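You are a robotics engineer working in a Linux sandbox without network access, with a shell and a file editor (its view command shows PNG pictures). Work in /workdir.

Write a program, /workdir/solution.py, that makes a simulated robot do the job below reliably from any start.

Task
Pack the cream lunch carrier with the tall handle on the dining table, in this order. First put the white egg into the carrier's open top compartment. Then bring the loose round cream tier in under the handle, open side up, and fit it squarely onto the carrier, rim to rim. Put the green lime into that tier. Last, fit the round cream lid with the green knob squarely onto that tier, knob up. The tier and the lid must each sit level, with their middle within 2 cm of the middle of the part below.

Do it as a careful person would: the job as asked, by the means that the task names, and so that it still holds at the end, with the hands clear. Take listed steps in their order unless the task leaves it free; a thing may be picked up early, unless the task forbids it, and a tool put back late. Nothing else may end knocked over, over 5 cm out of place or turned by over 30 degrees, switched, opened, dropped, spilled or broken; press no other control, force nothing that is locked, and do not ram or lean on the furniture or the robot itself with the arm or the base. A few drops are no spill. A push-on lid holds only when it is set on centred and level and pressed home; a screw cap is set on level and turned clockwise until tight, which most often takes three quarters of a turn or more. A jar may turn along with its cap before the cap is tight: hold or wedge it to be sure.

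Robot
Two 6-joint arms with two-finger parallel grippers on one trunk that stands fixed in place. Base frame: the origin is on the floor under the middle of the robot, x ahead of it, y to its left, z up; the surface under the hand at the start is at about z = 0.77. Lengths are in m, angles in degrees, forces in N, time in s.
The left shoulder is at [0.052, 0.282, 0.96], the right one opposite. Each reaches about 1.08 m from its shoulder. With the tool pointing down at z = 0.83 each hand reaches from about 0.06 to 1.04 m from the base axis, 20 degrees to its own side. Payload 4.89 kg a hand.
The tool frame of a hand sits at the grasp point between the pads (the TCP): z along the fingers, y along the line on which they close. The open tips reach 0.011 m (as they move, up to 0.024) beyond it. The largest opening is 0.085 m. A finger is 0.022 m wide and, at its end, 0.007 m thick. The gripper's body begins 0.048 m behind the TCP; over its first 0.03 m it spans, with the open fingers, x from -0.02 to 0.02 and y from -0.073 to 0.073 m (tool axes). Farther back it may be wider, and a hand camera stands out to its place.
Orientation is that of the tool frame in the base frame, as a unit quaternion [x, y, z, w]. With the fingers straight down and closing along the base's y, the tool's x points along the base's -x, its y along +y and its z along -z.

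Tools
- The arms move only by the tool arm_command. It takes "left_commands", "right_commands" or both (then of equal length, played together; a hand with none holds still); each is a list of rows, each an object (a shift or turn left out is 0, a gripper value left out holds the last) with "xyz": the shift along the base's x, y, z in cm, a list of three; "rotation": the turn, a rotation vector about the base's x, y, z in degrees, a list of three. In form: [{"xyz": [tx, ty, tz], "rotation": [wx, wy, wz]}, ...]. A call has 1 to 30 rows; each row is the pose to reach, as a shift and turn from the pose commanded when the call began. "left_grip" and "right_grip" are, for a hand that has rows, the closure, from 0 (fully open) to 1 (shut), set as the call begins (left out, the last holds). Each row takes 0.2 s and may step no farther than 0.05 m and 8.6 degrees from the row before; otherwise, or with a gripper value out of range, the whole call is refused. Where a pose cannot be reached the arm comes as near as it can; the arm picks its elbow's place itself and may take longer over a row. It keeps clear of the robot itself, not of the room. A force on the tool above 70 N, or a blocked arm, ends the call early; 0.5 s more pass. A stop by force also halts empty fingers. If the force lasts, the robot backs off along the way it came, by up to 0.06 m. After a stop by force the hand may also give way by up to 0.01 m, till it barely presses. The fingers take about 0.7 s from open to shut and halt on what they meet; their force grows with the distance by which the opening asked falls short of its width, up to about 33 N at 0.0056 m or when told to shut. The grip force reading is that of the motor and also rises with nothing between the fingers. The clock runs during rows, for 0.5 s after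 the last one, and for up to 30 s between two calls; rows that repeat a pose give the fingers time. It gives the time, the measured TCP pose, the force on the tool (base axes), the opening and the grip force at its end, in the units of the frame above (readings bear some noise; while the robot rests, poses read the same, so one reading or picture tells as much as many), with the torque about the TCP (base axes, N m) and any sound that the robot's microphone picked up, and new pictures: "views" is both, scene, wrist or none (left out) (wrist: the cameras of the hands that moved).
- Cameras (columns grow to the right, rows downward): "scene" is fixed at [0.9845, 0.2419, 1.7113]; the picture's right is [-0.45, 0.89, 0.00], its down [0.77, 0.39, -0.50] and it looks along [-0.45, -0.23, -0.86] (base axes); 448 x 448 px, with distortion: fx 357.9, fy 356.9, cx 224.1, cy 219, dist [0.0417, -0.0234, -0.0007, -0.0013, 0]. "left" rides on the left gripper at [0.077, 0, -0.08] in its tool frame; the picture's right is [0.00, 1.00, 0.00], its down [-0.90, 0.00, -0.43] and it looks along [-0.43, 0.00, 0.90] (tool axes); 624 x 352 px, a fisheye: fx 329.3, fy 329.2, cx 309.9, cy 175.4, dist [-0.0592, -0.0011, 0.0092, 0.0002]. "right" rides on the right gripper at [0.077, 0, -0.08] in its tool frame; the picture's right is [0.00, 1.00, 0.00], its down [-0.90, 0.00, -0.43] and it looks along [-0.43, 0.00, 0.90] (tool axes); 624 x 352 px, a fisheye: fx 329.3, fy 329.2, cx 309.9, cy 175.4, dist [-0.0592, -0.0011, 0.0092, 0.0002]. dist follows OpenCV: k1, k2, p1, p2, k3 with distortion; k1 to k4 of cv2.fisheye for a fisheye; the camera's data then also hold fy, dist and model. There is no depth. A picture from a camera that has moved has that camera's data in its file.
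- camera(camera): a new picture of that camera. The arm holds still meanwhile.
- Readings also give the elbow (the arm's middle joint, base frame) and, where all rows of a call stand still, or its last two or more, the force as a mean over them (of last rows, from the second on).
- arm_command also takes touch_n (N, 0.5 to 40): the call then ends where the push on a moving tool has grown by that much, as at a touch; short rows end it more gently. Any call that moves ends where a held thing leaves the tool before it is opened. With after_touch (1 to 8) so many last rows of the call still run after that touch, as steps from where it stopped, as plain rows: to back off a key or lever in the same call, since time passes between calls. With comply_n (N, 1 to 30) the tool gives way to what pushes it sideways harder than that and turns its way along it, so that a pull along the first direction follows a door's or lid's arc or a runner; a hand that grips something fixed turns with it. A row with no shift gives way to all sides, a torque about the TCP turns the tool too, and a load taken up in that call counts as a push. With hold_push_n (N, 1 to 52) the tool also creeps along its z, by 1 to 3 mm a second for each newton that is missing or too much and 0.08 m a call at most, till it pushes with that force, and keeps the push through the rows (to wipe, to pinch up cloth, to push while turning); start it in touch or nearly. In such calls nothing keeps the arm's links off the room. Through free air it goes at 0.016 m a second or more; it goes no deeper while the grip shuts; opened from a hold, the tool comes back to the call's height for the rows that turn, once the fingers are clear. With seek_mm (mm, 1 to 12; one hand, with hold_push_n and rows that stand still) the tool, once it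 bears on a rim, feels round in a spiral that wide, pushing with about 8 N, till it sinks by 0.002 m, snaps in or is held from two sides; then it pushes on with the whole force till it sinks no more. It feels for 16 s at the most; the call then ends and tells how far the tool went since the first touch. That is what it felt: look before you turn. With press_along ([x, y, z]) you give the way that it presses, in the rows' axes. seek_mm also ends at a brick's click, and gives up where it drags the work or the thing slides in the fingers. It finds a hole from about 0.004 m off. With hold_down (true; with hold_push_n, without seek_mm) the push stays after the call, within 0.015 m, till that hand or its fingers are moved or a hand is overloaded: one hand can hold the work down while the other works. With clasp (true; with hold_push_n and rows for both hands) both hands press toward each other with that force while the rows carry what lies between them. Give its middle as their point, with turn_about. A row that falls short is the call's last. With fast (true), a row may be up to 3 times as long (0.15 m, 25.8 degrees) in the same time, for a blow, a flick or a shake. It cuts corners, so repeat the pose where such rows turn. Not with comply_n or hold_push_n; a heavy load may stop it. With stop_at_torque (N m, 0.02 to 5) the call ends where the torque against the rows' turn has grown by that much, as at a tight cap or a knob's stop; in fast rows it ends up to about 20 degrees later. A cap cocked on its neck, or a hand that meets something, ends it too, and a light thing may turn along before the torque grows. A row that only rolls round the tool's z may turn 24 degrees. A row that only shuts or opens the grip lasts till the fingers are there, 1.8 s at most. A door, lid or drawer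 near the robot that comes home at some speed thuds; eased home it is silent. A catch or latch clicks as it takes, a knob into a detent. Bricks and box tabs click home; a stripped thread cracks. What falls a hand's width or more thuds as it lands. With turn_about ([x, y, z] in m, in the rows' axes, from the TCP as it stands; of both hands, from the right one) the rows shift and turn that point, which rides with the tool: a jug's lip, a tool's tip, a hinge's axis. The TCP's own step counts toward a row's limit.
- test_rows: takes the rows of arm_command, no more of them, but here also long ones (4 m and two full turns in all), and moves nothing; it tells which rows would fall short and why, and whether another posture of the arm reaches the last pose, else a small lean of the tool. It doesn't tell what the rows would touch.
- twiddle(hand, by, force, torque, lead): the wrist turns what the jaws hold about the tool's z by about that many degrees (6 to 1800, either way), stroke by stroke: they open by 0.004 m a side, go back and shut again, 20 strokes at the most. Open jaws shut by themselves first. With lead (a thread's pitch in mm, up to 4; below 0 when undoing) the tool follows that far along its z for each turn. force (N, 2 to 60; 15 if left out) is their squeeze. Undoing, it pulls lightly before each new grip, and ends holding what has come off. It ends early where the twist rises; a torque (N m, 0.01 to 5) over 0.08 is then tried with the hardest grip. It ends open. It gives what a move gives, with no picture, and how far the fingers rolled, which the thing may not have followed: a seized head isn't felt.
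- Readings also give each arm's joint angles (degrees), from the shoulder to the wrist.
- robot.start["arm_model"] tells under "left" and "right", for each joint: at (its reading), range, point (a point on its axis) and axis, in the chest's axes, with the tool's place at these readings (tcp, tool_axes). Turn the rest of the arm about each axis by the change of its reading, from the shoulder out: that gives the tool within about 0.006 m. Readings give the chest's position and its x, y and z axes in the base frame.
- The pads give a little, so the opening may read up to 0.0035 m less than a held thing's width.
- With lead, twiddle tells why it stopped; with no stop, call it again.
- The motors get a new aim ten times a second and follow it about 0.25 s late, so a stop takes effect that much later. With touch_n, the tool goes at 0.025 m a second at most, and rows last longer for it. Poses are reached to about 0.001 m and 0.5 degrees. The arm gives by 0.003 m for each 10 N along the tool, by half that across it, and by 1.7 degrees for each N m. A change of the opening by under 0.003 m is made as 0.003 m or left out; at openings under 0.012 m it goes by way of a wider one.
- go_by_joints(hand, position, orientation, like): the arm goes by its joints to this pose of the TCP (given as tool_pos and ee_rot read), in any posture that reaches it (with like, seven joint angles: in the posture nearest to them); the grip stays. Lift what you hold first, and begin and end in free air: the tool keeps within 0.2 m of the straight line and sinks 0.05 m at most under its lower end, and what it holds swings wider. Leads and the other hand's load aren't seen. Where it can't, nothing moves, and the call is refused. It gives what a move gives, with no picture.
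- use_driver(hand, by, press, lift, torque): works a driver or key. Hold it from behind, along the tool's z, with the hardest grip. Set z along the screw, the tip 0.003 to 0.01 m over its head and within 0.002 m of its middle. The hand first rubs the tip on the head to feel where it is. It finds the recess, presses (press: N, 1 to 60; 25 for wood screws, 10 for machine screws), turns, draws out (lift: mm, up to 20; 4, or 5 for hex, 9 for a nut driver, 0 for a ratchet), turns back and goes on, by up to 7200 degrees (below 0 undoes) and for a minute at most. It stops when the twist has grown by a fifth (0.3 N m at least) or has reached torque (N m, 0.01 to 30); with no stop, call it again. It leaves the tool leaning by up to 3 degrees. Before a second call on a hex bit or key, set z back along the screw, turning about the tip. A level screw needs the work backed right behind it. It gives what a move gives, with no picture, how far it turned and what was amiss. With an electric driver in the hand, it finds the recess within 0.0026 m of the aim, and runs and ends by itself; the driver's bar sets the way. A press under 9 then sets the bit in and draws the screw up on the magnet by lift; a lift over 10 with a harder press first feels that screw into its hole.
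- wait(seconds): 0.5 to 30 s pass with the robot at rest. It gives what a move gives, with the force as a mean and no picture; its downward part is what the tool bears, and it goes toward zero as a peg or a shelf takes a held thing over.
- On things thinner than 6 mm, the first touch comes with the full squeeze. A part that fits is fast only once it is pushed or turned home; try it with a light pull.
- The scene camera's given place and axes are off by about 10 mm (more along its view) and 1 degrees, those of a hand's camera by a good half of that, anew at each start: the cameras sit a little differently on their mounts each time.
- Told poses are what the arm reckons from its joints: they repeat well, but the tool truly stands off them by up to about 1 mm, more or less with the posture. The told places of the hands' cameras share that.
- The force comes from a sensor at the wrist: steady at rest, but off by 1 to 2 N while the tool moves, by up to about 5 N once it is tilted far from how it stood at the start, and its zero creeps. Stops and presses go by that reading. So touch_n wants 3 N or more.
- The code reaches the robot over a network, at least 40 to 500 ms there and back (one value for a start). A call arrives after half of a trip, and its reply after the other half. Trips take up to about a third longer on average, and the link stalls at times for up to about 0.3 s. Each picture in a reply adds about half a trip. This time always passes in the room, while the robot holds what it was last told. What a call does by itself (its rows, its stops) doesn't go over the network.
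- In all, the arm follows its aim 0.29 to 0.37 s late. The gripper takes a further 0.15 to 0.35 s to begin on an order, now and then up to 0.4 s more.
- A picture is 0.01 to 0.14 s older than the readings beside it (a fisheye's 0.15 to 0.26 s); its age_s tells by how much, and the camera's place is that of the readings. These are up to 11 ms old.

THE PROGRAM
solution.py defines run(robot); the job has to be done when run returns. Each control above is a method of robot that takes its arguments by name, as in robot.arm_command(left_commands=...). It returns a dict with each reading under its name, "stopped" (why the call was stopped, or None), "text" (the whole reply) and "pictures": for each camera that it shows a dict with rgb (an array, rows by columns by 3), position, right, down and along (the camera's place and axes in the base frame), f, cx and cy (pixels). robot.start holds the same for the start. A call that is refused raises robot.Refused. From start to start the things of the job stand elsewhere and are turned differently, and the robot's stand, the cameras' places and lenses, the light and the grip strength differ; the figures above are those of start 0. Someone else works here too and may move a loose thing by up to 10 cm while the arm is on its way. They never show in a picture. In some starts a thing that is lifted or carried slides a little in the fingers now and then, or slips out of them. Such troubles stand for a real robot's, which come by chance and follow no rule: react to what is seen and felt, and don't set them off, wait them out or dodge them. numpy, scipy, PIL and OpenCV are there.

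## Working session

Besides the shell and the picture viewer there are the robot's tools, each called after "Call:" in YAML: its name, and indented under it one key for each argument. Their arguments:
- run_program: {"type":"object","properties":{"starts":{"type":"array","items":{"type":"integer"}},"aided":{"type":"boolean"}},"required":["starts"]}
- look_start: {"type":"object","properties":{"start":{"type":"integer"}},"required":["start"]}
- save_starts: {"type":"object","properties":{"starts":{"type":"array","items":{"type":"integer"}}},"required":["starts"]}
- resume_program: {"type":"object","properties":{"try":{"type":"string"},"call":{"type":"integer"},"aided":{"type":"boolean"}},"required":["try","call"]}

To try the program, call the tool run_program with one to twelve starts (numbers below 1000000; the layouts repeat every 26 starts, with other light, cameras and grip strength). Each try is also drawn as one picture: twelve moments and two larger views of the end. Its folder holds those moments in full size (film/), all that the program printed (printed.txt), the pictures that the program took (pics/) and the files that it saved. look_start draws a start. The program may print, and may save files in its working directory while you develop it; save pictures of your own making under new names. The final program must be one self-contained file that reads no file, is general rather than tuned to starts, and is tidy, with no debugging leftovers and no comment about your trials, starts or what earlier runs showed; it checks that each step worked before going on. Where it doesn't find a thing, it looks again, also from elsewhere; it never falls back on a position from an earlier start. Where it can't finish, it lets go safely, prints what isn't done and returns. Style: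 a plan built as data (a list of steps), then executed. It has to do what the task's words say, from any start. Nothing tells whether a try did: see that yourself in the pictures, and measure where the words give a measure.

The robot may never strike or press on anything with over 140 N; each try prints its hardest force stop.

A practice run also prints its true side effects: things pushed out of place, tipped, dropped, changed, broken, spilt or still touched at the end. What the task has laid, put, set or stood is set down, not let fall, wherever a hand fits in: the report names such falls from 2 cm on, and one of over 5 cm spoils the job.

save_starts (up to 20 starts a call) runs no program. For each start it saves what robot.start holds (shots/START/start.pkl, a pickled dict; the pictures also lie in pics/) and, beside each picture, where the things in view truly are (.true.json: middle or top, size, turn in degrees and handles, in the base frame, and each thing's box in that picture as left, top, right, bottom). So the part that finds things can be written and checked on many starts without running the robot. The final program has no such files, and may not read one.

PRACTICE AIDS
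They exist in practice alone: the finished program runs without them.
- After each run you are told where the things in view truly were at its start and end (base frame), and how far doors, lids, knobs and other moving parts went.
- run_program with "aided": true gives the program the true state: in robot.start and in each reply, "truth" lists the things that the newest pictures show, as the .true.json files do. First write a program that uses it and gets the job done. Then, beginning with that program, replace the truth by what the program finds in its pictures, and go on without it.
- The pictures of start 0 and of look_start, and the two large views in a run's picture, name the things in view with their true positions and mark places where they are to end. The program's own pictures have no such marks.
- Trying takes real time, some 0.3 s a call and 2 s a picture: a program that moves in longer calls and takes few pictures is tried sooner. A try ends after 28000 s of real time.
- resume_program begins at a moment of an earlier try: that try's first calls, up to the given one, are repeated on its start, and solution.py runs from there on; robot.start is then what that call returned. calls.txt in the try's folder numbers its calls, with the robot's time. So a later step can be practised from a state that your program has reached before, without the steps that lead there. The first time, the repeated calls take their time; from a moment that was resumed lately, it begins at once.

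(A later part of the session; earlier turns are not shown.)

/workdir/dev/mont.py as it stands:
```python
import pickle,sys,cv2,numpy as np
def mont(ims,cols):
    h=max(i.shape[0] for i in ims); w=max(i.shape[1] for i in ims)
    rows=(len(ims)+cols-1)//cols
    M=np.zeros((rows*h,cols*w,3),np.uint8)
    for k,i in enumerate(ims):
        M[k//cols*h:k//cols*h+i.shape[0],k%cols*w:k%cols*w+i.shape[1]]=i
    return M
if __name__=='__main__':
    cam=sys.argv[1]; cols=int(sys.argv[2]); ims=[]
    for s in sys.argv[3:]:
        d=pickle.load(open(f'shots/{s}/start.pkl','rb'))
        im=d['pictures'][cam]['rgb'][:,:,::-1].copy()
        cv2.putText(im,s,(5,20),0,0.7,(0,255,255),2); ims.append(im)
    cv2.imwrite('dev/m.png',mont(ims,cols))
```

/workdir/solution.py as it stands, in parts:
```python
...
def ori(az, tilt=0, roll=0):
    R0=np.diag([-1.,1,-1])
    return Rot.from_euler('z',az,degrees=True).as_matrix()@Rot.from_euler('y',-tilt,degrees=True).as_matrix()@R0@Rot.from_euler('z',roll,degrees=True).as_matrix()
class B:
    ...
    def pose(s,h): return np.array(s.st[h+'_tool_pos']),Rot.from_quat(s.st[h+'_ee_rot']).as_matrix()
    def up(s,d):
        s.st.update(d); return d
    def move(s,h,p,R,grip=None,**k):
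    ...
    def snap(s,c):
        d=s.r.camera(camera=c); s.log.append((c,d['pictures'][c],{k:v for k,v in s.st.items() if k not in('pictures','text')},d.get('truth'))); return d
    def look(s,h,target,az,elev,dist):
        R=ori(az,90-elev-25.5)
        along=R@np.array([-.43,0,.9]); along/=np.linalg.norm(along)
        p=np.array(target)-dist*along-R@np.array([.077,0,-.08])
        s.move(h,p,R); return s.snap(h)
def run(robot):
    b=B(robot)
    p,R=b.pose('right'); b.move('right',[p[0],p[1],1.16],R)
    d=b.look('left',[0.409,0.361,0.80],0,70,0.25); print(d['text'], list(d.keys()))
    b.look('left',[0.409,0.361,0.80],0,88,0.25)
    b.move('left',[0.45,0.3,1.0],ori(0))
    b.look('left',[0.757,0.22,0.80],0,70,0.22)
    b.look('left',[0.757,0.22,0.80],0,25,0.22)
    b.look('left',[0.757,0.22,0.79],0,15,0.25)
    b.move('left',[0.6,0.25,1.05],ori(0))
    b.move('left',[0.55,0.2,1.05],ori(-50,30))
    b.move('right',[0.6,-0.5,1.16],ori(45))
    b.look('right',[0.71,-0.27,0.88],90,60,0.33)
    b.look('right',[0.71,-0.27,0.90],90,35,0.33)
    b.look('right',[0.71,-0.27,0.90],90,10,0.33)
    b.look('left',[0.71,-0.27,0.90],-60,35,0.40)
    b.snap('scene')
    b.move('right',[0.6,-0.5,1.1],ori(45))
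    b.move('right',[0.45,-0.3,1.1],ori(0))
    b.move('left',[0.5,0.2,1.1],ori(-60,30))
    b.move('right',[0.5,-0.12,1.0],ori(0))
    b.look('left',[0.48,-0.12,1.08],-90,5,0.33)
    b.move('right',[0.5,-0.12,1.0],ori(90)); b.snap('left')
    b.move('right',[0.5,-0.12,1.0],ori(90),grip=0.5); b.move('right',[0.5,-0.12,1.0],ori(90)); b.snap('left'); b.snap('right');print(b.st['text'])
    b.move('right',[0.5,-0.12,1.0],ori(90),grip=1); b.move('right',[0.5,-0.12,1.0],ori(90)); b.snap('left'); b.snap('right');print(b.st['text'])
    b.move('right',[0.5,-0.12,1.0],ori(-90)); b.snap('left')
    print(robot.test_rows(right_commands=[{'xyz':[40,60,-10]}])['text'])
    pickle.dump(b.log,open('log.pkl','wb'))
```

View /workdir/dev/m.png

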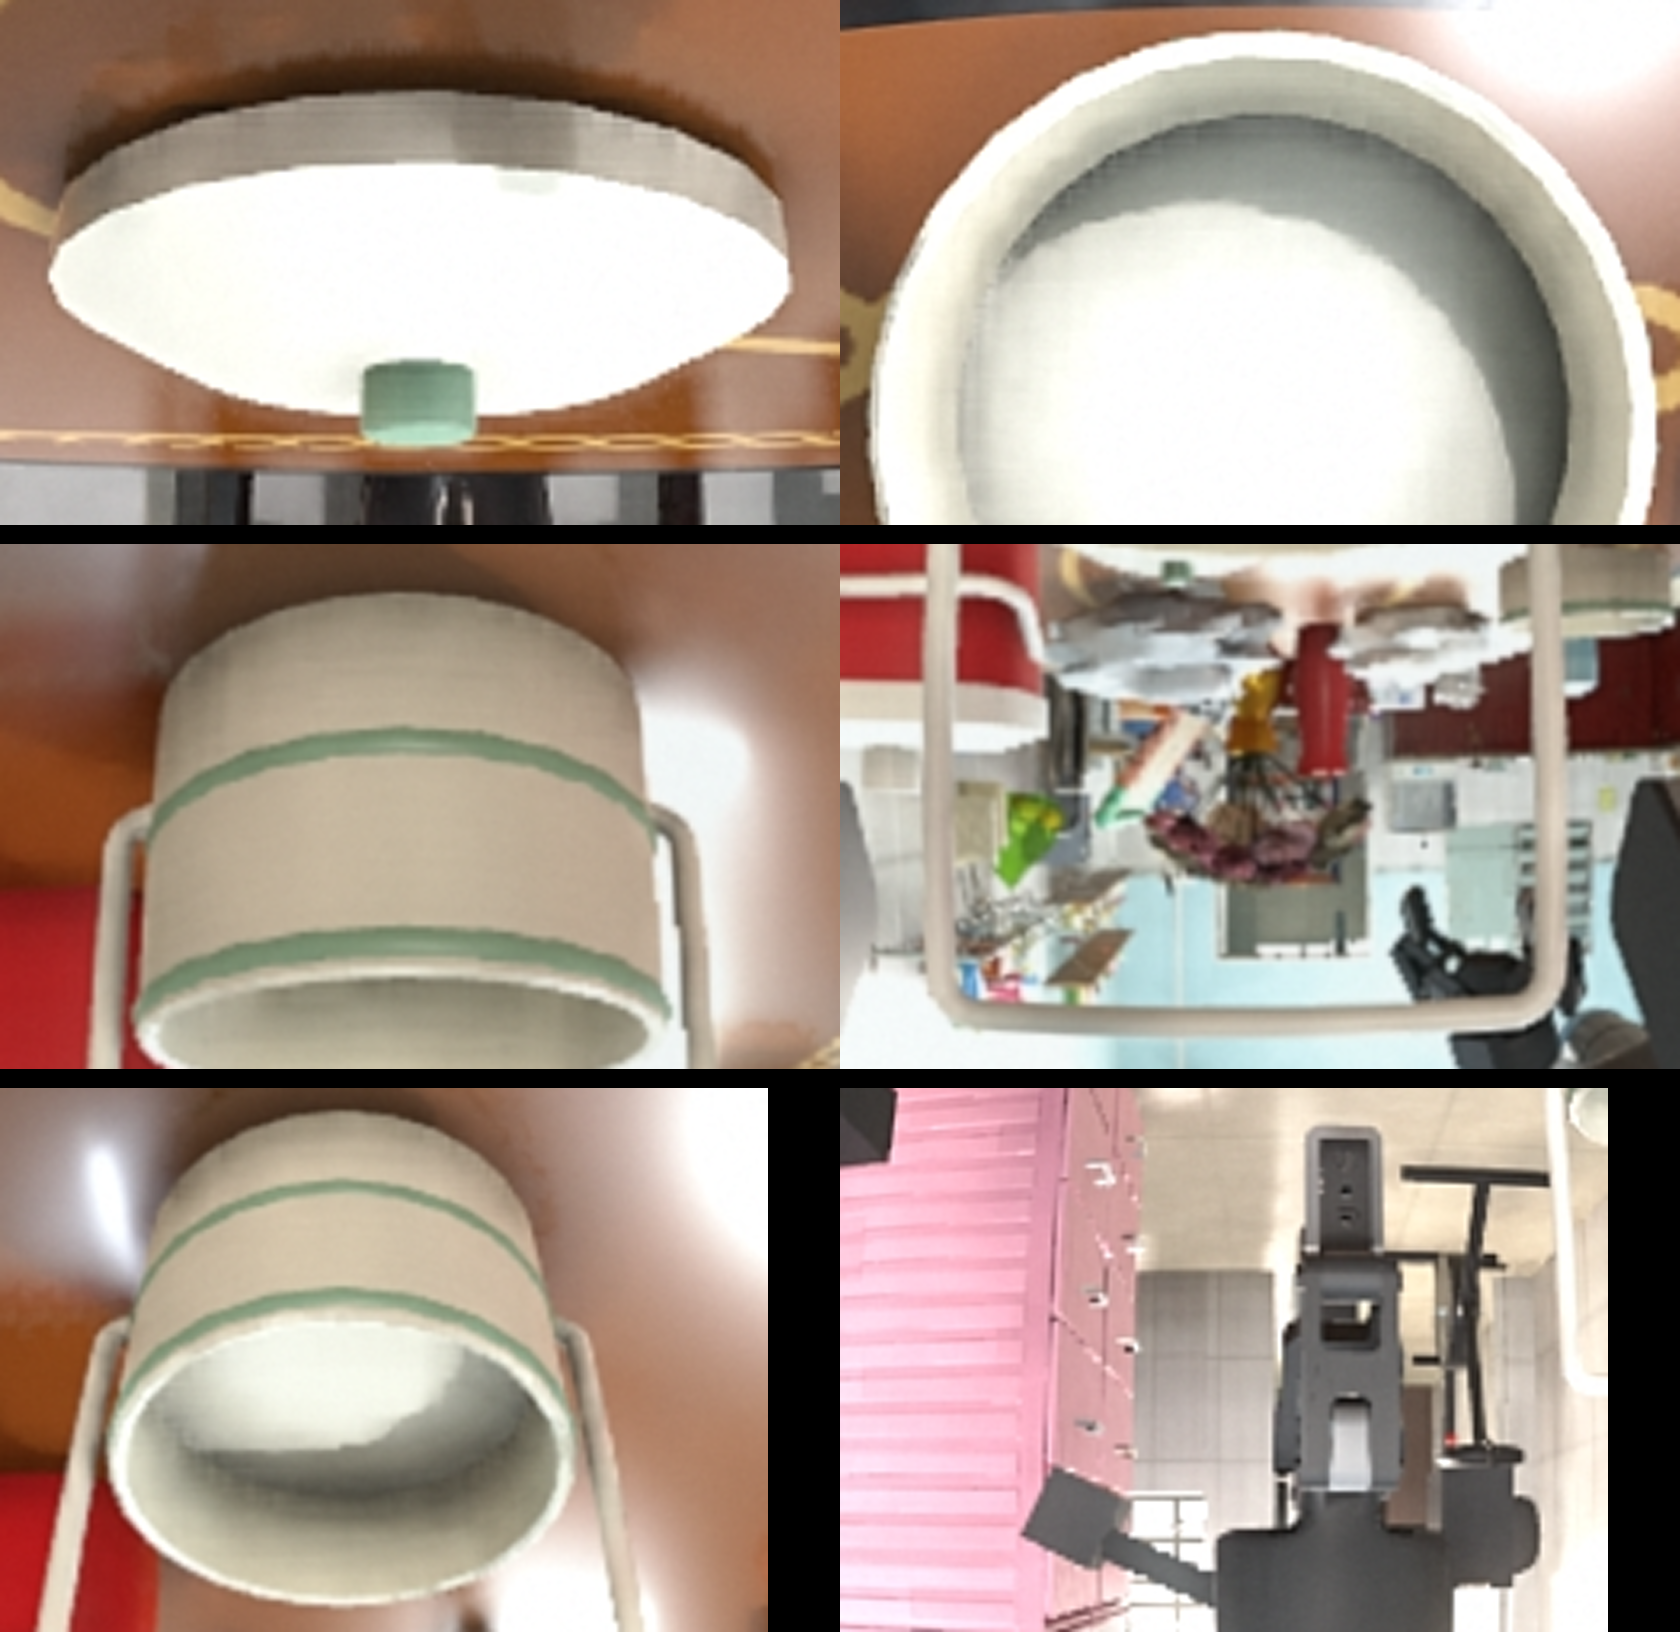

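```bash
cd /workdir; python3 - <<'E'
src=open('solution.py').read()
head=src[:src.index('def run(robot)')]
open('dev/head.py','w').write(head)
body='''
def T(d,name,low=False):
    c=[t for t in d if t['name']==name and 'centre' in t]
    return c
def run(robot):
    b=B(robot); h='right'
    def show(tag):
        d=b.snap('left')
        print(tag,b.st['right_tool_pos'],b.st['right_grip_width'],b.st['right_grasp_force'],b.st['right_ft_force'],b.st['right_torque'])
        for t in d['truth']:
            if 'centre' in t and ('lunch' in t['name'] or t['name'] in('lime','duck egg')): print('      ',t['name'],t['centre'],t['yaw'],t['tilt'],t['foot_top_z'])
    def grip(w):
        d=b.up(robot.arm_command(right_commands=[{}]*3,right_grip=float(np.clip(1-w/0.085,0,1)))); print('grip',w,d['right_grip_width'],d['right_grasp_force'],d['right_ft_force'])
    cx,cy=0.71,-0.27
    b.move('left',[0.55,0.35,1.15],ori(-40,20))
    b.look('left',[cx,cy,0.90],-70,30,0.5)
    Lp,LR=b.pose('left')
    b.move('left',[0.55,0.35,1.15],ori(-40,20))
    def put(floor,half):
        R=ori(90,25); zt=floor+0.05+0.05
        b.move(h,[cx-0.2,cy,zt],ori(45,12)); b.move(h,[cx-0.15,cy-0.15,zt],R); b.move(h,[cx,cy-0.15,zt],R)
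        b.move('left',Lp,LR)
        b.snap('right')
        b.move(h,[cx,cy-0.04,zt-0.008],R,touch_n=8); show('over')
        b.move(h,[cx,cy-0.025,floor+0.04],R,touch_n=5); b.move(h,[cx,cy-0.025,floor+0.02],R,touch_n=4); show('down'); b.snap('right')
        grip(0.055); show('open')
        p,_=b.pose(h); b.move(h,p-0.06*R[:,2],R); b.move(h,[cx,cy-0.16,zt+0.02],R); show('out'); b.snap('right')
        b.move(h,[cx-0.17,cy-0.15,zt+0.05],ori(45,12)); b.move(h,[cx-0.22,cy,zt+0.05],ori(0))
    # egg
    R=ori(50)
    b.move(h,[0.55,-0.1,1.1],ori(0)); b.move(h,[0.628,0.033,0.95],R,grip=0.2); b.snap('right'); b.move(h,[0.628,0.033,0.797],R,touch_n=6); b.snap('right')
    grip(0.038); b.move(h,[0.628,0.033,0.85],R); b.snap('right'); b.move(h,[0.55,-0.05,0.93],R)
    put(0.829,0.02)
    # tier
    b.move('left',[0.55,0.4,1.2],ori(-40,20)); b.move('left',[0.6,0.65,1.2],ori(-40,20))
    ph=np.radians(75); u=np.array([np.cos(ph),np.sin(ph),0]); R=ori(75-90); g=np.array([0.409,0.361,0.815])-0.0745*u
    b.move(h,g+[0,0,0.14],R,grip=0.6); b.snap('right'); b.move(h,g,R,touch_n=6); b.snap('right'); grip(0); b.snap('right'); 
    b.move(h,g+[0,0,0.14],R); b.snap('right')
    b.move(h,[0.5,-0.1,1.1],ori(0)); b.move('left',[0.55,0.4,1.1],ori(-40,20)); b.look('left',[0.5,-0.025,1.06],-90,-5,0.25); show('held')
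    b.move('left',[0.55,0.3,1.15],ori(-60,40))
    R=ori(0); zt=0.878+0.045+0.015
    b.move(h,[cx-0.21,cy-0.075,zt],R); b.move(h,[cx-0.17,cy-0.2,zt],R); b.move(h,[cx,cy-0.2,zt],R); b.move('left',Lp,LR); show('before'); b.snap('right')
    tr=[t for t in T(b.log[-2][3],'lunch carrier tier') if t['centre'][2]>0.87][0]
    off=np.array(tr['centre'])-b.pose(h)[0]; print('off',off)
    b.move(h,[cx-off[0],cy-0.2,zt],R); b.move(h,[cx-off[0],cy-off[1],zt],R,touch_n=6); show('in'); b.snap('right')
    b.move(h,[cx-off[0],cy-off[1],zt-0.035],R,touch_n=6); show('down'); b.snap('right'); grip(0.025); show('open')
    p,_=b.pose(h); b.move(h,p+[0,-0.005,0.045],R); show('up'); b.move(h,p+[0,-0.08,0.06],R); show('out')
    b.move(h,[cx-0.17,cy-0.15,1.0],R); b.move(h,[0.45,-0.2,1.0],R)
    # lime
    b.move('left',[0.55,0.3,1.15],ori(-60,40))
    R=ori(60); b.move(h,[0.382,-0.1,0.93],R,grip=0.2); b.snap('right'); b.move(h,[0.382,-0.1,0.797],R,touch_n=6); grip(0.038); b.move(h,[0.382,-0.1,0.95],R); b.snap('right')
    put(0.878,0.02)
    # lid
    b.move('left',[0.5,0.4,1.2],ori(-40,20)); b.move('left',[0.6,0.65,1.2],ori(-40,20))
    R=ori(30,40); k=np.array([0.757,0.22,0.8085]); g=k-0.014*R[:,2]+[0,0,0.003]
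    b.move(h,[0.55,0.05,1.05],ori(30,20)); b.move(h,g+[0,0,0.1],R,grip=0.45); b.snap('right'); b.move(h,g,R,touch_n=5); b.snap('right'); grip(0); b.snap('right')
    b.move(h,g+[0,0,0.15],R); b.snap('right')
    b.move(h,[0.52,-0.05,1.08],ori(50,40)); b.move('left',[0.55,0.4,1.1],ori(-40,20)); b.look('left',[0.53,-0.04,1.04],-90,-5,0.25); show('held')
    b.move('left',[0.55,0.3,1.15],ori(-60,40))
    R=ori(90,40); zt=g[2]-0.77+0.927+0.01
    b.move(h,[cx-0.21,cy,zt],ori(70,40)); b.move(h,[cx-0.17,cy-0.13,zt],R); b.move(h,[cx,cy-0.14,zt],R); b.move('left',Lp,LR); show('before'); b.snap('right')
    tr=T(b.log[-2][3],'lunch carrier lid')[0]
    off=np.array(tr['centre'])-b.pose(h)[0]; print('off',off)
    b.move(h,[cx-off[0],cy-0.14,zt],R); b.move(h,[cx-off[0],cy-off[1],zt],R,touch_n=6); show('in'); b.snap('right')
    b.move(h,[cx-off[0],cy-off[1],zt-0.03],R,touch_n=6); show('down'); b.snap('right'); grip(0.045); show('open')
    p,_=b.pose(h); b.move(h,p+[0,-0.04,0.025],R); b.move(h,p+[0,-0.13,0.06],R); show('out'); b.snap('right')
    pickle.dump(b.log,open('log.pkl','wb'))
'''
open('solution.py','w').write(head+body)
E
```

```text
(no output)
```

Call:
run_program:
  starts: [0]
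  aided: true

```text
start 0: the program ran to its end; ended at 216 s after 131 calls; force stops 0; side effects: none; picture: runs/004_start0/film.png
truly, at the start (base frame, m): duck egg middle [0.628, 0.033, 0.79], turned -130.0 degrees; lunch carrier tier top [0.71, -0.27, 0.829], turned 180.0 degrees; lunch carrier tier middle [0.409, 0.361, 0.799], turned 43.0 degrees; lunch carrier tier middle [0.71, -0.27, 0.848], turned 180.0 degrees; lime middle [0.382, -0.1, 0.789], turned 168.0 degrees; lunch carrier tier top [0.409, 0.361, 0.78], turned 43.0 degrees; lunch carrier lid middle [0.757, 0.22, 0.792], turned -108.0 degrees; lunch carrier middle [0.71, -0.27, 0.903], turned 180.0 degrees; ice flask lid middle [0.875, -0.08, 0.943], turned 180.0 degrees; peanuts jar lid middle [0.38, 0.05, 0.854], turned 180.0 degrees; toothpick pot lid middle [0.385, 0.52, 0.857], turned 180.0 degrees; ice flask middle [0.875, -0.085, 0.845], turned 180.0 degrees; peanuts jar middle [0.38, 0.05, 0.814], turned 180.0 degrees; toothpick pot middle [0.385, 0.52, 0.808], turned 180.0 degrees
truly, at the end (base frame, m): lunch carrier tier middle [0.71, -0.277, 0.902], turned 64.0 degrees; lunch carrier tier middle [0.711, -0.274, 0.848], turned -180.0 degrees; lime middle [0.709, -0.291, 0.902], turned -158.0 degrees; lunch carrier tier top [0.71, -0.277, 0.883], turned 64.0 degrees; lunch carrier lid middle [0.812, 0.267, 0.792], turned -108.0 degrees; peanuts jar lid middle [0.38, 0.05, 0.854], turned 180.0 degrees; ice flask lid middle [0.875, -0.08, 0.943], turned 180.0 degrees; peanuts jar middle [0.38, 0.05, 0.814], turned 180.0 degrees; ice flask middle [0.875, -0.085, 0.845], turned 180.0 degrees; lunch carrier middle [0.71, -0.27, 0.903], turned 180.0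 degrees
, 1.037]
off [ 0.1019  0.6774 -0.1974]
right err [0.3 0.8 0.3] 0.61 None [-28.6, 13.8, 0.0, 100.5, 92.1, 55.2, -125.8] [0.9, 0.4, -1.3] 188.2
right err [-1.1 16.  -1.3] 0.35 None [-59.5, 70.0, 0.0, 1.1, 35.5, 71.1, -155.7] [0.6, -0.1, -0.9] 209.7
in [0.607, -0.9314, 0.9879] 0.0 24.9 [0.6, -0.1, -0.9] [0.1, 0.11, 0.11]
       duck egg [0.711, -0.285, 0.849] -89.0 0 [0.829, 0.868]
       lunch carrier tier [0.71, -0.277, 0.902] 64.0 0 [0.873, 0.932]
       lunch carrier tier [0.711, -0.274, 0.848] -180.0 0 [0.819, 0.878]
       lime [0.709, -0.291, 0.902] -158.0 0 [0.883, 0.921]
       lunch carrier lid [0.812, 0.267, 0.792] -108.0 0 [0.77, 0.815]
       lunch carrier [0.71, -0.27, 0.903] 180.0 0 [0.77, 1.037]
right err [-1.1  6.9 10.3] 0.48 None [-59.9, 70.5, 0.0, 2.8, 37.8, 71.1, -155.6] [1.8, 0.8, -0.8] 211.4
down [0.607, -0.9405, 0.9695] 0.0 25.1 [1.8, 0.8, -0.8] [-0.02, 0.23, 0.21]
       duck egg [0.711, -0.285, 0.849] -89.0 0 [0.829, 0.868]
       lunch carrier tier [0.71, -0.277, 0.902] 64.0 0 [0.873, 0.932]
       lunch carrier tier [0.711, -0.274, 0.848] -180.0 0 [0.819, 0.878]
       lime [0.709, -0.291, 0.902] -158.0 0 [0.883, 0.921]
       lunch carrier lid [0.812, 0.267, 0.792] -108.0 0 [0.77, 0.815]
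       lunch carrier [0.71, -0.27, 0.903] 180.0 0 [0.77, 1.037]
grip 0.045 0.0451 0.1 [0.6, 0.7, -0.1]
open [0.607, -0.9405, 0.9689] 0.0451 0.1 [0.6, 0.7, -0.1] [-0.06, 0.11, 0.1]
       duck egg [0.711, -0.285, 0.849] -89.0 0 [0.829, 0.868]
       lunch carrier tier [0.71, -0.277, 0.902] 64.0 0 [0.873, 0.932]
       lunch carrier tier [0.711, -0.274, 0.848] -180.0 0 [0.819, 0.878]
       lime [0.709, -0.291, 0.902] -158.0 0 [0.883, 0.921]
       lunch carrier lid [0.812, 0.267, 0.792] -108.0 0 [0.77, 0.815]
       lunch carrier [0.71, -0.27, 0.903] 180.0 0 [0.77, 1.037]
right err [ -1.1  38.4 -23.6] 0.63 None [-60.1, 70.9, 0.0, 1.9, 37.4, 71.1, -155.7] [0.0, -0.4, -0.5] 214.4
right err [ -2.1 127.1 -58.7] 0.71 None [-60.1, 71.2, 0.0, 1.2, 37.1, 71.1, -155.7] [0.3, 0.1, -0.3] 215.3
out [0.6049, -0.9434, 0.9702] 0.0451 0.1 [0.3, 0.1, -0.3] [0.03, 0.08, 0.07]
       duck egg [0.711, -0.285, 0.849] -89.0 0 [0.829, 0.868]
       lunch carrier tier [0.71, -0.277, 0.902] 64.0 0 [0.873, 0.932]
       lunch carrier tier [0.711, -0.274, 0.848] -180.0 0 [0.819, 0.878]
       lime [0.709, -0.291, 0.902] -158.0 0 [0.883, 0.921]
       lunch carrier lid [0.812, 0.267, 0.792] -108.0 0 [0.77, 0.815]
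       lunch carrier [0.71, -0.27, 0.903] 180.0 0 [0.77, 1.037]
```

```bash
cd /workdir; grep -v -E "lunch carrier \[|^left err|tier \[0.409|lid \[0.757|lime \[0.382" runs/004_start0/printed.txt | sed -E 's/right err (\[[^]]*\]) [0-9.]+ None \[[^]]*\]/  e\1/' | grep -v "^  e" | head -75 | cut -c1-170; grep "err" runs/004_start0/printed.txt | grep -v None | cut -c1-260; python3 - <<'E'
import pickle,cv2,sys
sys.path.insert(0,'dev')
from mont import mont
L=pickle.load(open('runs/004_start0/log.pkl','rb'))
ims=[]
for i,l in enumerate(L):
    im=l[1]['rgb'][:,:,::-1].copy(); cv2.putText(im,str(i),(5,25),0,0.9,(0,255,255),2); ims.append(im)
print(len(ims))
cv2.imwrite('dev/m.png',mont([ims[i] for i in (2,3,4,6,7,10,11,12,13,14,16,18)],3))
E
```

```text
grip 0.038 0.042 15.1 [0.6, 0.0, 1.5]
over [0.7101, -0.31, 0.9213] 0.042 15.4 [0.7, -0.5, -0.5] [0.07, 0.1, 0.08]
       duck egg [0.71, -0.307, 0.914] -90.0 25 [0.884, 0.944]
       lunch carrier tier [0.71, -0.27, 0.848] 180.0 0 [0.819, 0.878]
right err [-0.1  0.1  9.2] 0.38 stopped in row 1 (right hand): the force on the tool changed by as much as was asked; the commanded pose now lies on the row's line, as fa
down [0.7099, -0.2949, 0.8582] 0.042 14.8 [0.8, 0.1, -0.3] [0.03, 0.09, 0.05]
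       duck egg [0.71, -0.292, 0.851] -90.0 24 [0.821, 0.881]
       lunch carrier tier [0.71, -0.27, 0.848] 180.0 0 [0.819, 0.878]
grip 0.055 0.0549 0.0 [0.4, 0.3, -0.5]
open [0.7099, -0.2948, 0.8583] 0.0549 0.0 [0.4, 0.3, -0.5] [0.03, 0.08, 0.06]
       duck egg [0.711, -0.285, 0.849] -89.0 0 [0.829, 0.868]
       lunch carrier tier [0.711, -0.273, 0.848] -180.0 0 [0.819, 0.878]
out [0.7096, -0.4309, 0.9492] 0.0549 0.0 [0.7, -0.3, -0.5] [0.08, 0.12, 0.07]
       duck egg [0.711, -0.285, 0.849] -89.0 0 [0.829, 0.868]
       lunch carrier tier [0.711, -0.273, 0.848] -180.0 0 [0.819, 0.878]
grip 0 0.0081 32.8 [-0.2, 0.0, 1.1]
held [0.4996, -0.0998, 1.0996] 0.0081 32.6 [0.3, -0.1, -1.0] [-0.04, 0.03, 0.0]
       duck egg [0.711, -0.285, 0.849] -89.0 0 [0.829, 0.868]
       lunch carrier tier [0.495, -0.027, 1.084] 61.0 0 [1.054, 1.113]
       lunch carrier tier [0.711, -0.273, 0.848] -180.0 0 [0.819, 0.878]
before [0.7099, -0.4694, 0.9379] 0.0081 32.8 [0.4, -0.1, -1.1] [-0.06, 0.05, -0.01]
       duck egg [0.711, -0.285, 0.849] -89.0 0 [0.829, 0.868]
       lunch carrier tier [0.705, -0.396, 0.922] 61.0 0 [0.892, 0.952]
       lunch carrier tier [0.711, -0.273, 0.848] -180.0 0 [0.819, 0.878]
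off [-0.0049  0.0734 -0.0159]
in [0.715, -0.3424, 0.9379] 0.0081 33.2 [0.2, -1.1, -0.8] [0.09, 0.01, -0.01]
       duck egg [0.711, -0.285, 0.849] -89.0 0 [0.829, 0.868]
       lunch carrier tier [0.71, -0.269, 0.922] 61.0 0 [0.892, 0.952]
       lunch carrier tier [0.711, -0.273, 0.848] -180.0 0 [0.819, 0.878]
right err [ 0.4 -0.1 15.4] 0.16 stopped in row 1 (right hand): the force on the tool changed by as much as was asked; the commanded pose now lies on the row's line, as fa
down [0.7153, -0.3435, 0.9184] 0.0081 32.9 [-0.3, 0.2, 0.8] [-0.02, -0.11, 0.02]
       duck egg [0.711, -0.285, 0.849] -89.0 0 [0.829, 0.868]
       lunch carrier tier [0.711, -0.27, 0.903] 61.0 0 [0.873, 0.932]
       lunch carrier tier [0.711, -0.273, 0.848] -180.0 0 [0.819, 0.878]
grip 0.025 0.0252 0.0 [-0.5, 0.3, 0.7]
open [0.7153, -0.3434, 0.9184] 0.0252 0.0 [-0.5, 0.3, 0.7] [-0.05, -0.08, 0.0]
       duck egg [0.711, -0.285, 0.849] -89.0 0 [0.829, 0.868]
       lunch carrier tier [0.711, -0.27, 0.902] 61.0 0 [0.873, 0.932]
       lunch carrier tier [0.711, -0.273, 0.848] -180.0 0 [0.819, 0.878]
up [0.7152, -0.3485, 0.9634] 0.0252 0.0 [0.3, -0.4, 0.0] [0.06, 0.03, -0.02]
       duck egg [0.711, -0.285, 0.849] -89.0 0 [0.829, 0.868]
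       lunch carrier tier [0.711, -0.27, 0.902] 61.0 0 [0.873, 0.932]
       lunch carrier tier [0.711, -0.273, 0.848] -180.0 0 [0.819, 0.878]
out [0.7152, -0.4239, 0.979] 0.0252 0.1 [-0.2, 0.1, 0.1] [-0.02, -0.03, -0.01]
       duck egg [0.711, -0.285, 0.849] -89.0 0 [0.829, 0.868]
       lunch carrier tier [0.711, -0.27, 0.902] 61.0 0 [0.873, 0.932]
       lunch carrier tier [0.711, -0.273, 0.848] -180.0 0 [0.819, 0.878]
grip 0.038 0.0403 7.2 [0.1, -0.4, -0.2]
over [0.71, -0.3104, 0.9707] 0.0403 7.3 [0.1, -0.8, -0.9] [0.14, 0.02, 0.03]
       duck egg [0.711, -0.285, 0.849] -89.0 0 [0.829, 0.868]
       lunch carrier tier [0.711, -0.27, 0.902] 61.0 0 [0.873, 0.932]
       lunch carrier tier [0.711, -0.273, 0.848] -180.0 0 [0.819, 0.878]
       lime [0.71, -0.307, 0.963] -164.0 25 [0.934, 0.992]
right err [ 0.  -0.1 13.4] 0.25 stopped in row 1 (right hand): the force on the tool changed by as much as was asked; the commanded pose now lies on the row's line, as fa
down [0.71, -0.2951, 0.9114] 0.04 7.2 [0.0, 0.1, -1.0] [0.04, 0.02, 0.03]
       duck egg [0.711, -0.285, 0.849] -89.0 0 [0.829, 0.868]
       lunch carrier tier [0.71, -0.272, 0.902] 61.0 0 [0.873, 0.932]
       lunch carrier tier [0.711, -0.274, 0.848] -180.0 0 [0.819, 0.878]
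       lime [0.71, -0.292, 0.906] -163.0 22 [0.879, 0.932]
grip 0.055 0.0552 0.1 [0.4, 0.4, 0.2]
open [0.7098, -0.2952, 0.9125] 0.0552 0.1 [0.4, 0.4, 0.2] [0.07, 0.07, 0.06]
       duck egg [0.711, -0.285, 0.849] -89.0 0 [0.829, 0.868]
       lunch carrier tier [0.71, -0.277, 0.902] 64.0 0 [0.873, 0.932]
       lunch carrier tier [0.711, -0.274, 0.848] -180.0 0 [0.819, 0.878]
       lime [0.709, -0.291, 0.902] -158.0 0 [0.883, 0.921]
out [0.7098, -0.4295, 0.9983] 0.0552 0.1 [0.2, 0.4, -0.7] [0.01, 0.04, 0.03]
       duck egg [0.711, -0.285, 0.849] -89.0 0 [0.829, 0.868]
       lunch carrier tier [0.71, -0.277, 0.902] 64.0 0 [0.873, 0.932]
       lunch carrier tier [0.711, -0.274, 0.848] -180.0 0 [0.819, 0.878]
       lime [0.709, -0.291, 0.902] -158.0 0 [0.883, 0.921]
grip 0 0.0 24.5 [0.4, 0.0, 0.2]
held [0.5203, -0.0501, 1.0797] 0.0 24.9 [0.5, 0.1, -0.8] [0.04, -0.01, 0.05]
       duck egg [0.711, -0.285, 0.849] -89.0 0 [0.829, 0.868]
       lunch carrier tier [0.71, -0.277, 0.902] 64.0 0 [0.873, 0.932]
       lunch carrier tier [0.711, -0.274, 0.848] -180.0 0 [0.819, 0.878]
right err [-0.1  0.1  9.2] 0.38 stopped in row 1 (right hand): the force on the tool changed by as much as was asked; the commanded pose now lies on the row's line, as far along as the tool got [-9.8, 31.8, 0.0, 94.9, 121.8, 65.7, -100.8] [0.8, 0.1, -0.3] 41.7
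right err [ 0.4 -0.1 15.4] 0.16 stopped in row 1 (right hand): the force on the tool changed by as much as was asked; the commanded pose now lies on the row's line, as far along as the tool got [-5.1, 27.4, 0.0, 89.4, 116.9, 89.9, -5.1] [-0.3, 0.2, 0.8] 98.1
right err [ 0.  -0.1 13.4] 0.25 stopped in row 1 (right hand): the force on the tool changed by as much as was asked; the commanded pose now lies on the row's line, as far along as the tool got [-9.8, 27.8, 0.0, 92.4, 115.5, 65.6, -100.7] [0.0, 0.1, -1.0] 139.
50
```

View /workdir/dev/m.png

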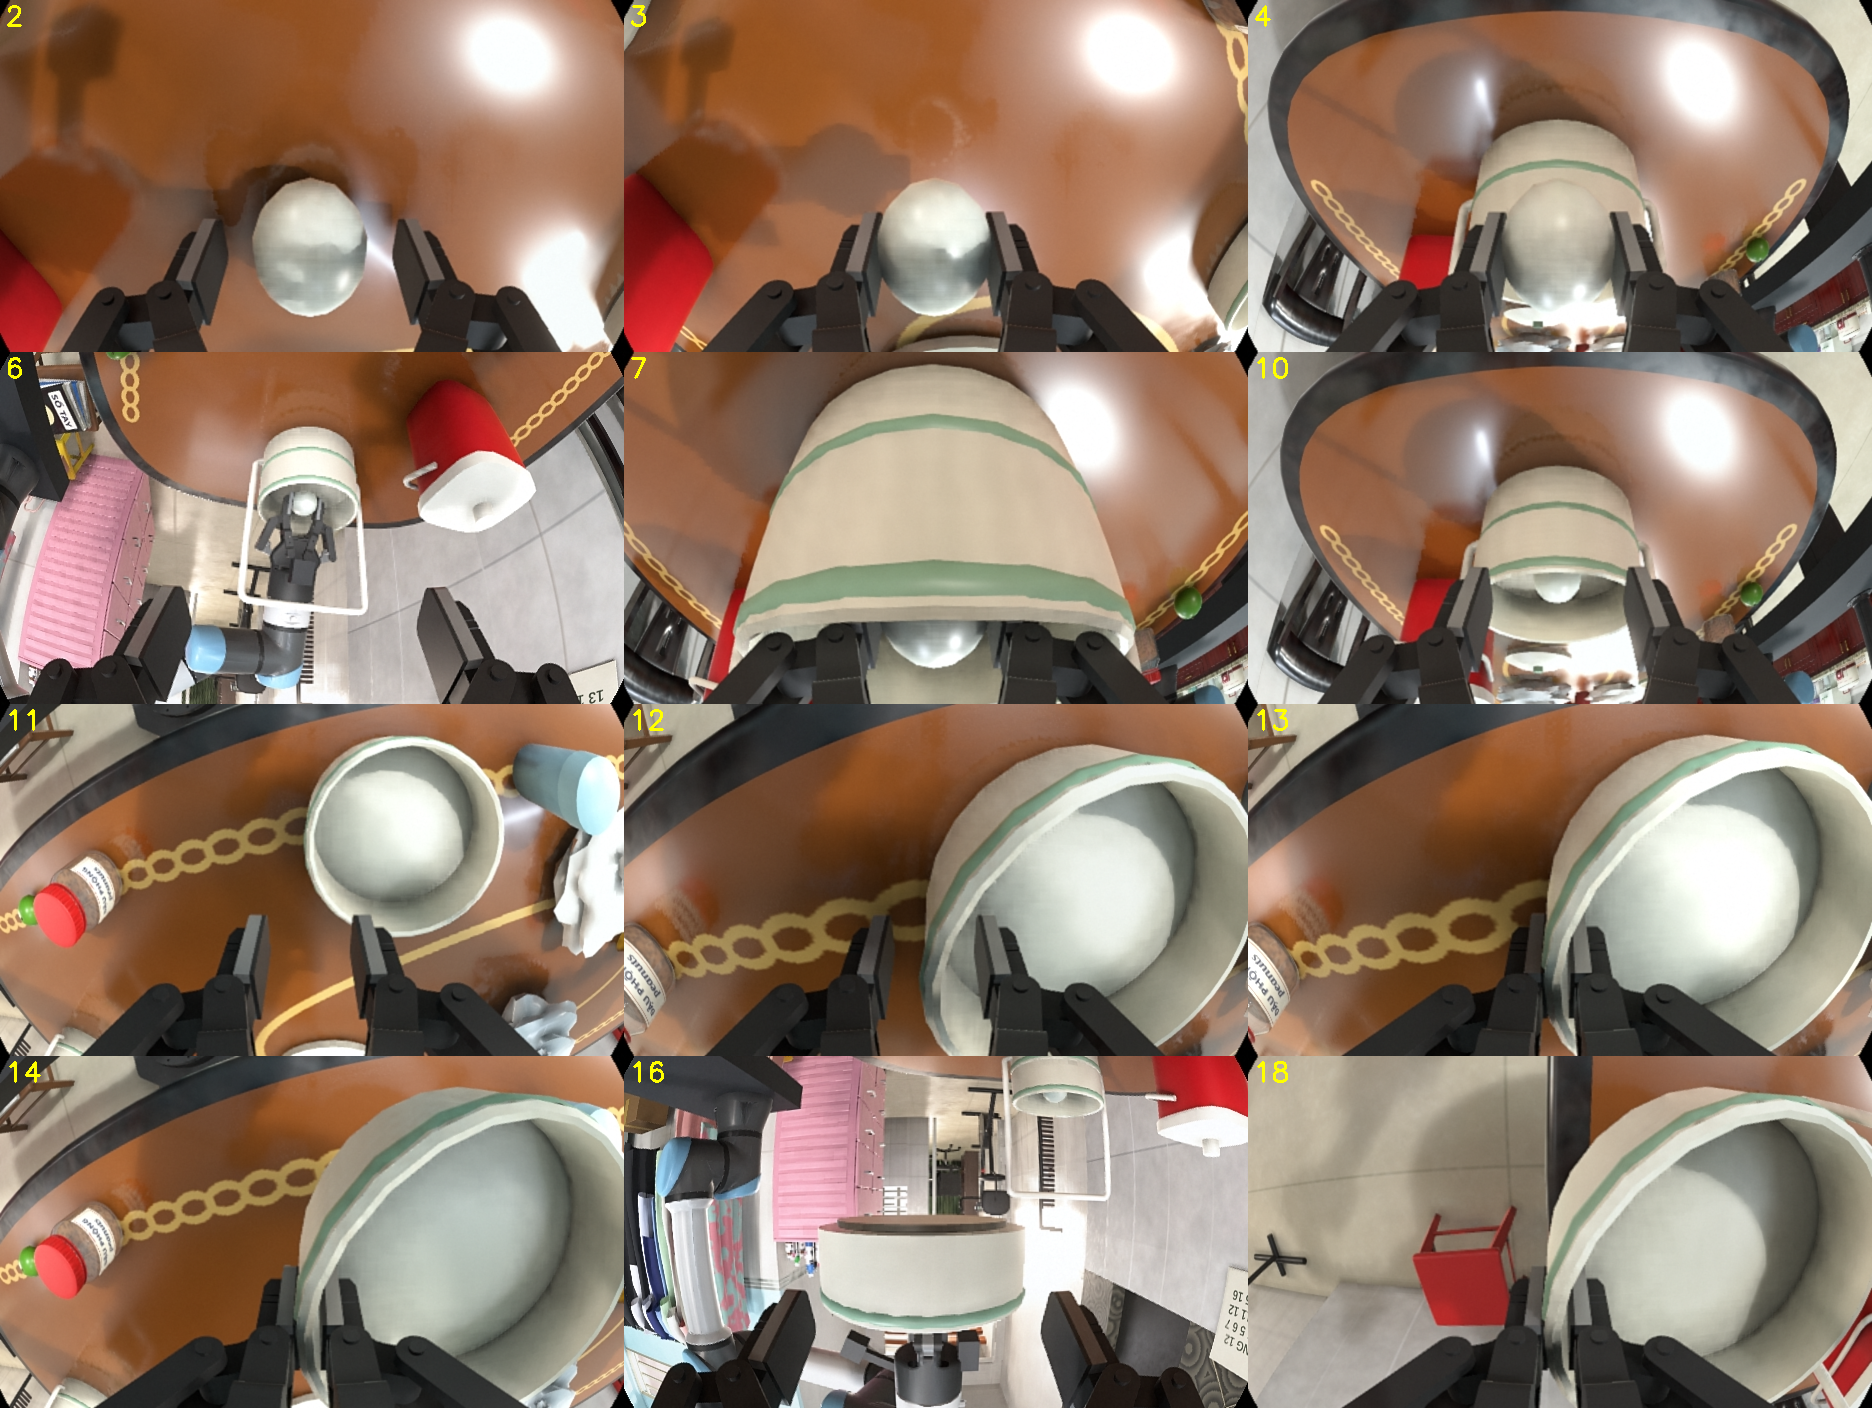

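```bash
cd /workdir; python3 - <<'E'
import pickle
L=pickle.load(open('runs/004_start0/log.pkl','rb'))
for i,l in enumerate(L):
    t=[t['centre'] for t in l[3] if t['name']=='lunch carrier lid']
    if t: print(i,l[0],l[2]['time_s'],l[2]['right_tool_pos'],t)
head=open('dev/head.py').read()
body='''
def run(robot):
    b=B(robot)
    for c in ('scene','left','right'): b.log.append((c,robot.start['pictures'][c],{k:v for k,v in b.st.items() if k not in('pictures','text')},robot.start.get('truth')))
    for h in ('right','left'):
        p,R=b.pose(h); b.move(h,[p[0],p[1],1.16],R)
    b.move('right',[0.42,-0.42,1.16],ori(0))
    for x,y,a in ((0.76,0.10,45),(0.74,0.36,-90),(0.38,0.36,0)):
        b.move('left',[x,y,1.16],ori(a)); b.snap('left')
    b.move('left',[0.30,0.62,1.28],ori(0)); b.snap('scene')
    for x,y,a in ((0.68,-0.42,90),(0.72,-0.08,-90),(0.60,0.08,60),(0.40,0.10,0),(0.40,-0.22,0)):
        b.move('right',[x,y,1.16],ori(a)); b.snap('right')
    pickle.dump(b.log,open('log.pkl','wb'))
'''
open('solution.py','w').write(head+body)
E
```

```text
0 left 4.5 [0.5868, -0.2396, 1.073] [[0.757, 0.22, 0.792]]
1 right 11.0 [0.6285, 0.0328, 0.9502] [[0.757, 0.22, 0.792]]
2 right 18.1 [0.6279, 0.0329, 0.7973] [[0.757, 0.22, 0.792]]
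3 right 21.5 [0.6276, 0.0327, 0.8499] [[0.757, 0.22, 0.792]]
4 right 31.8 [0.7093, -0.4199, 0.9285] [[0.757, 0.22, 0.792]]
5 left 37.1 [0.7101, -0.31, 0.9213] [[0.757, 0.22, 0.792]]
6 left 41.7 [0.7099, -0.2949, 0.8582] [[0.757, 0.22, 0.792]]
7 right 41.7 [0.7099, -0.2949, 0.8582] [[0.757, 0.22, 0.792]]
8 left 43.5 [0.7099, -0.2948, 0.8583] [[0.757, 0.22, 0.792]]
9 left 46.5 [0.7096, -0.4309, 0.9492] [[0.757, 0.22, 0.792]]
10 right 46.5 [0.7096, -0.4309, 0.9492] [[0.757, 0.22, 0.792]]
11 right 59.8 [0.3899, 0.2891, 0.9549] [[0.757, 0.22, 0.792]]
12 right 66.4 [0.3899, 0.2889, 0.8155] [[0.757, 0.22, 0.792]]
13 right 68.3 [0.3899, 0.2888, 0.8155] [[0.757, 0.22, 0.792]]
14 right 70.1 [0.3895, 0.2887, 0.955] [[0.757, 0.22, 0.792]]
15 left 78.2 [0.4996, -0.0998, 1.0996] [[0.757, 0.22, 0.792]]
16 left 78.2 [0.4996, -0.0998, 1.0996] [[0.757, 0.22, 0.792]]
17 left 88.9 [0.7099, -0.4694, 0.9379] [[0.757, 0.22, 0.792]]
18 right 88.9 [0.7099, -0.4694, 0.9379] [[0.757, 0.22, 0.792]]
19 left 96.1 [0.715, -0.3424, 0.9379] [[0.757, 0.22, 0.792]]
20 right 96.1 [0.715, -0.3424, 0.9379] [[0.757, 0.22, 0.792]]
21 left 98.1 [0.7153, -0.3435, 0.9184] [[0.757, 0.22, 0.792]]
22 right 98.1 [0.7153, -0.3435, 0.9184] [[0.757, 0.22, 0.792]]
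23 left 99.9 [0.7153, -0.3434, 0.9184] [[0.757, 0.22, 0.792]]
24 left 101.3 [0.7152, -0.3485, 0.9634] [[0.757, 0.22, 0.792]]
25 left 102.7 [0.7152, -0.4239, 0.979] [[0.757, 0.22, 0.792]]
26 right 111.5 [0.382, -0.1003, 0.93] [[0.757, 0.22, 0.792]]
27 right 121.7 [0.3811, -0.0998, 0.9505] [[0.757, 0.22, 0.792]]
28 right 130.2 [0.7104, -0.4194, 0.978] [[0.757, 0.22, 0.792]]
29 left 135.5 [0.71, -0.3104, 0.9707] [[0.757, 0.22, 0.792]]
30 left 139.9 [0.71, -0.2951, 0.9114] [[0.757, 0.22, 0.792]]
31 right 139.9 [0.71, -0.2951, 0.9114] [[0.757, 0.22, 0.792]]
32 left 141.8 [0.7098, -0.2952, 0.9125] [[0.757, 0.22, 0.792]]
33 left 144.6 [0.7098, -0.4295, 0.9983] [[0.757, 0.22, 0.792]]
34 right 144.6 [0.7098, -0.4295, 0.9983] [[0.757, 0.22, 0.792]]
35 right 159.4 [0.7494, 0.2151, 0.9221] [[0.757, 0.22, 0.792]]
36 right 164.3 [0.7489, 0.215, 0.8232] [[0.812, 0.267, 0.792]]
37 right 166.7 [0.7489, 0.215, 0.8232] [[0.812, 0.267, 0.792]]
38 right 168.4 [0.7492, 0.2162, 0.9722] [[0.812, 0.267, 0.792]]
39 left 176.4 [0.5203, -0.0501, 1.0797] [[0.812, 0.267, 0.792]]
40 left 176.4 [0.5203, -0.0501, 1.0797] [[0.812, 0.267, 0.792]]
41 left 186.5 [0.7101, -0.4104, 0.9894] [[0.812, 0.267, 0.792]]
42 right 186.5 [0.7101, -0.4104, 0.9894] [[0.812, 0.267, 0.792]]
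43 left 209.7 [0.607, -0.9314, 0.9879] [[0.812, 0.267, 0.792]]
44 right 209.7 [0.607, -0.9314, 0.9879] [[0.812, 0.267, 0.792]]
45 left 211.4 [0.607, -0.9405, 0.9695] [[0.812, 0.267, 0.792]]
46 right 211.4 [0.607, -0.9405, 0.9695] [[0.812, 0.267, 0.792]]
47 left 213.5 [0.607, -0.9405, 0.9689] [[0.812, 0.267, 0.792]]
48 left 215.3 [0.6049, -0.9434, 0.9702] [[0.812, 0.267, 0.792]]
49 right 215.3 [0.6049, -0.9434, 0.9702] [[0.812, 0.267, 0.792]]
```

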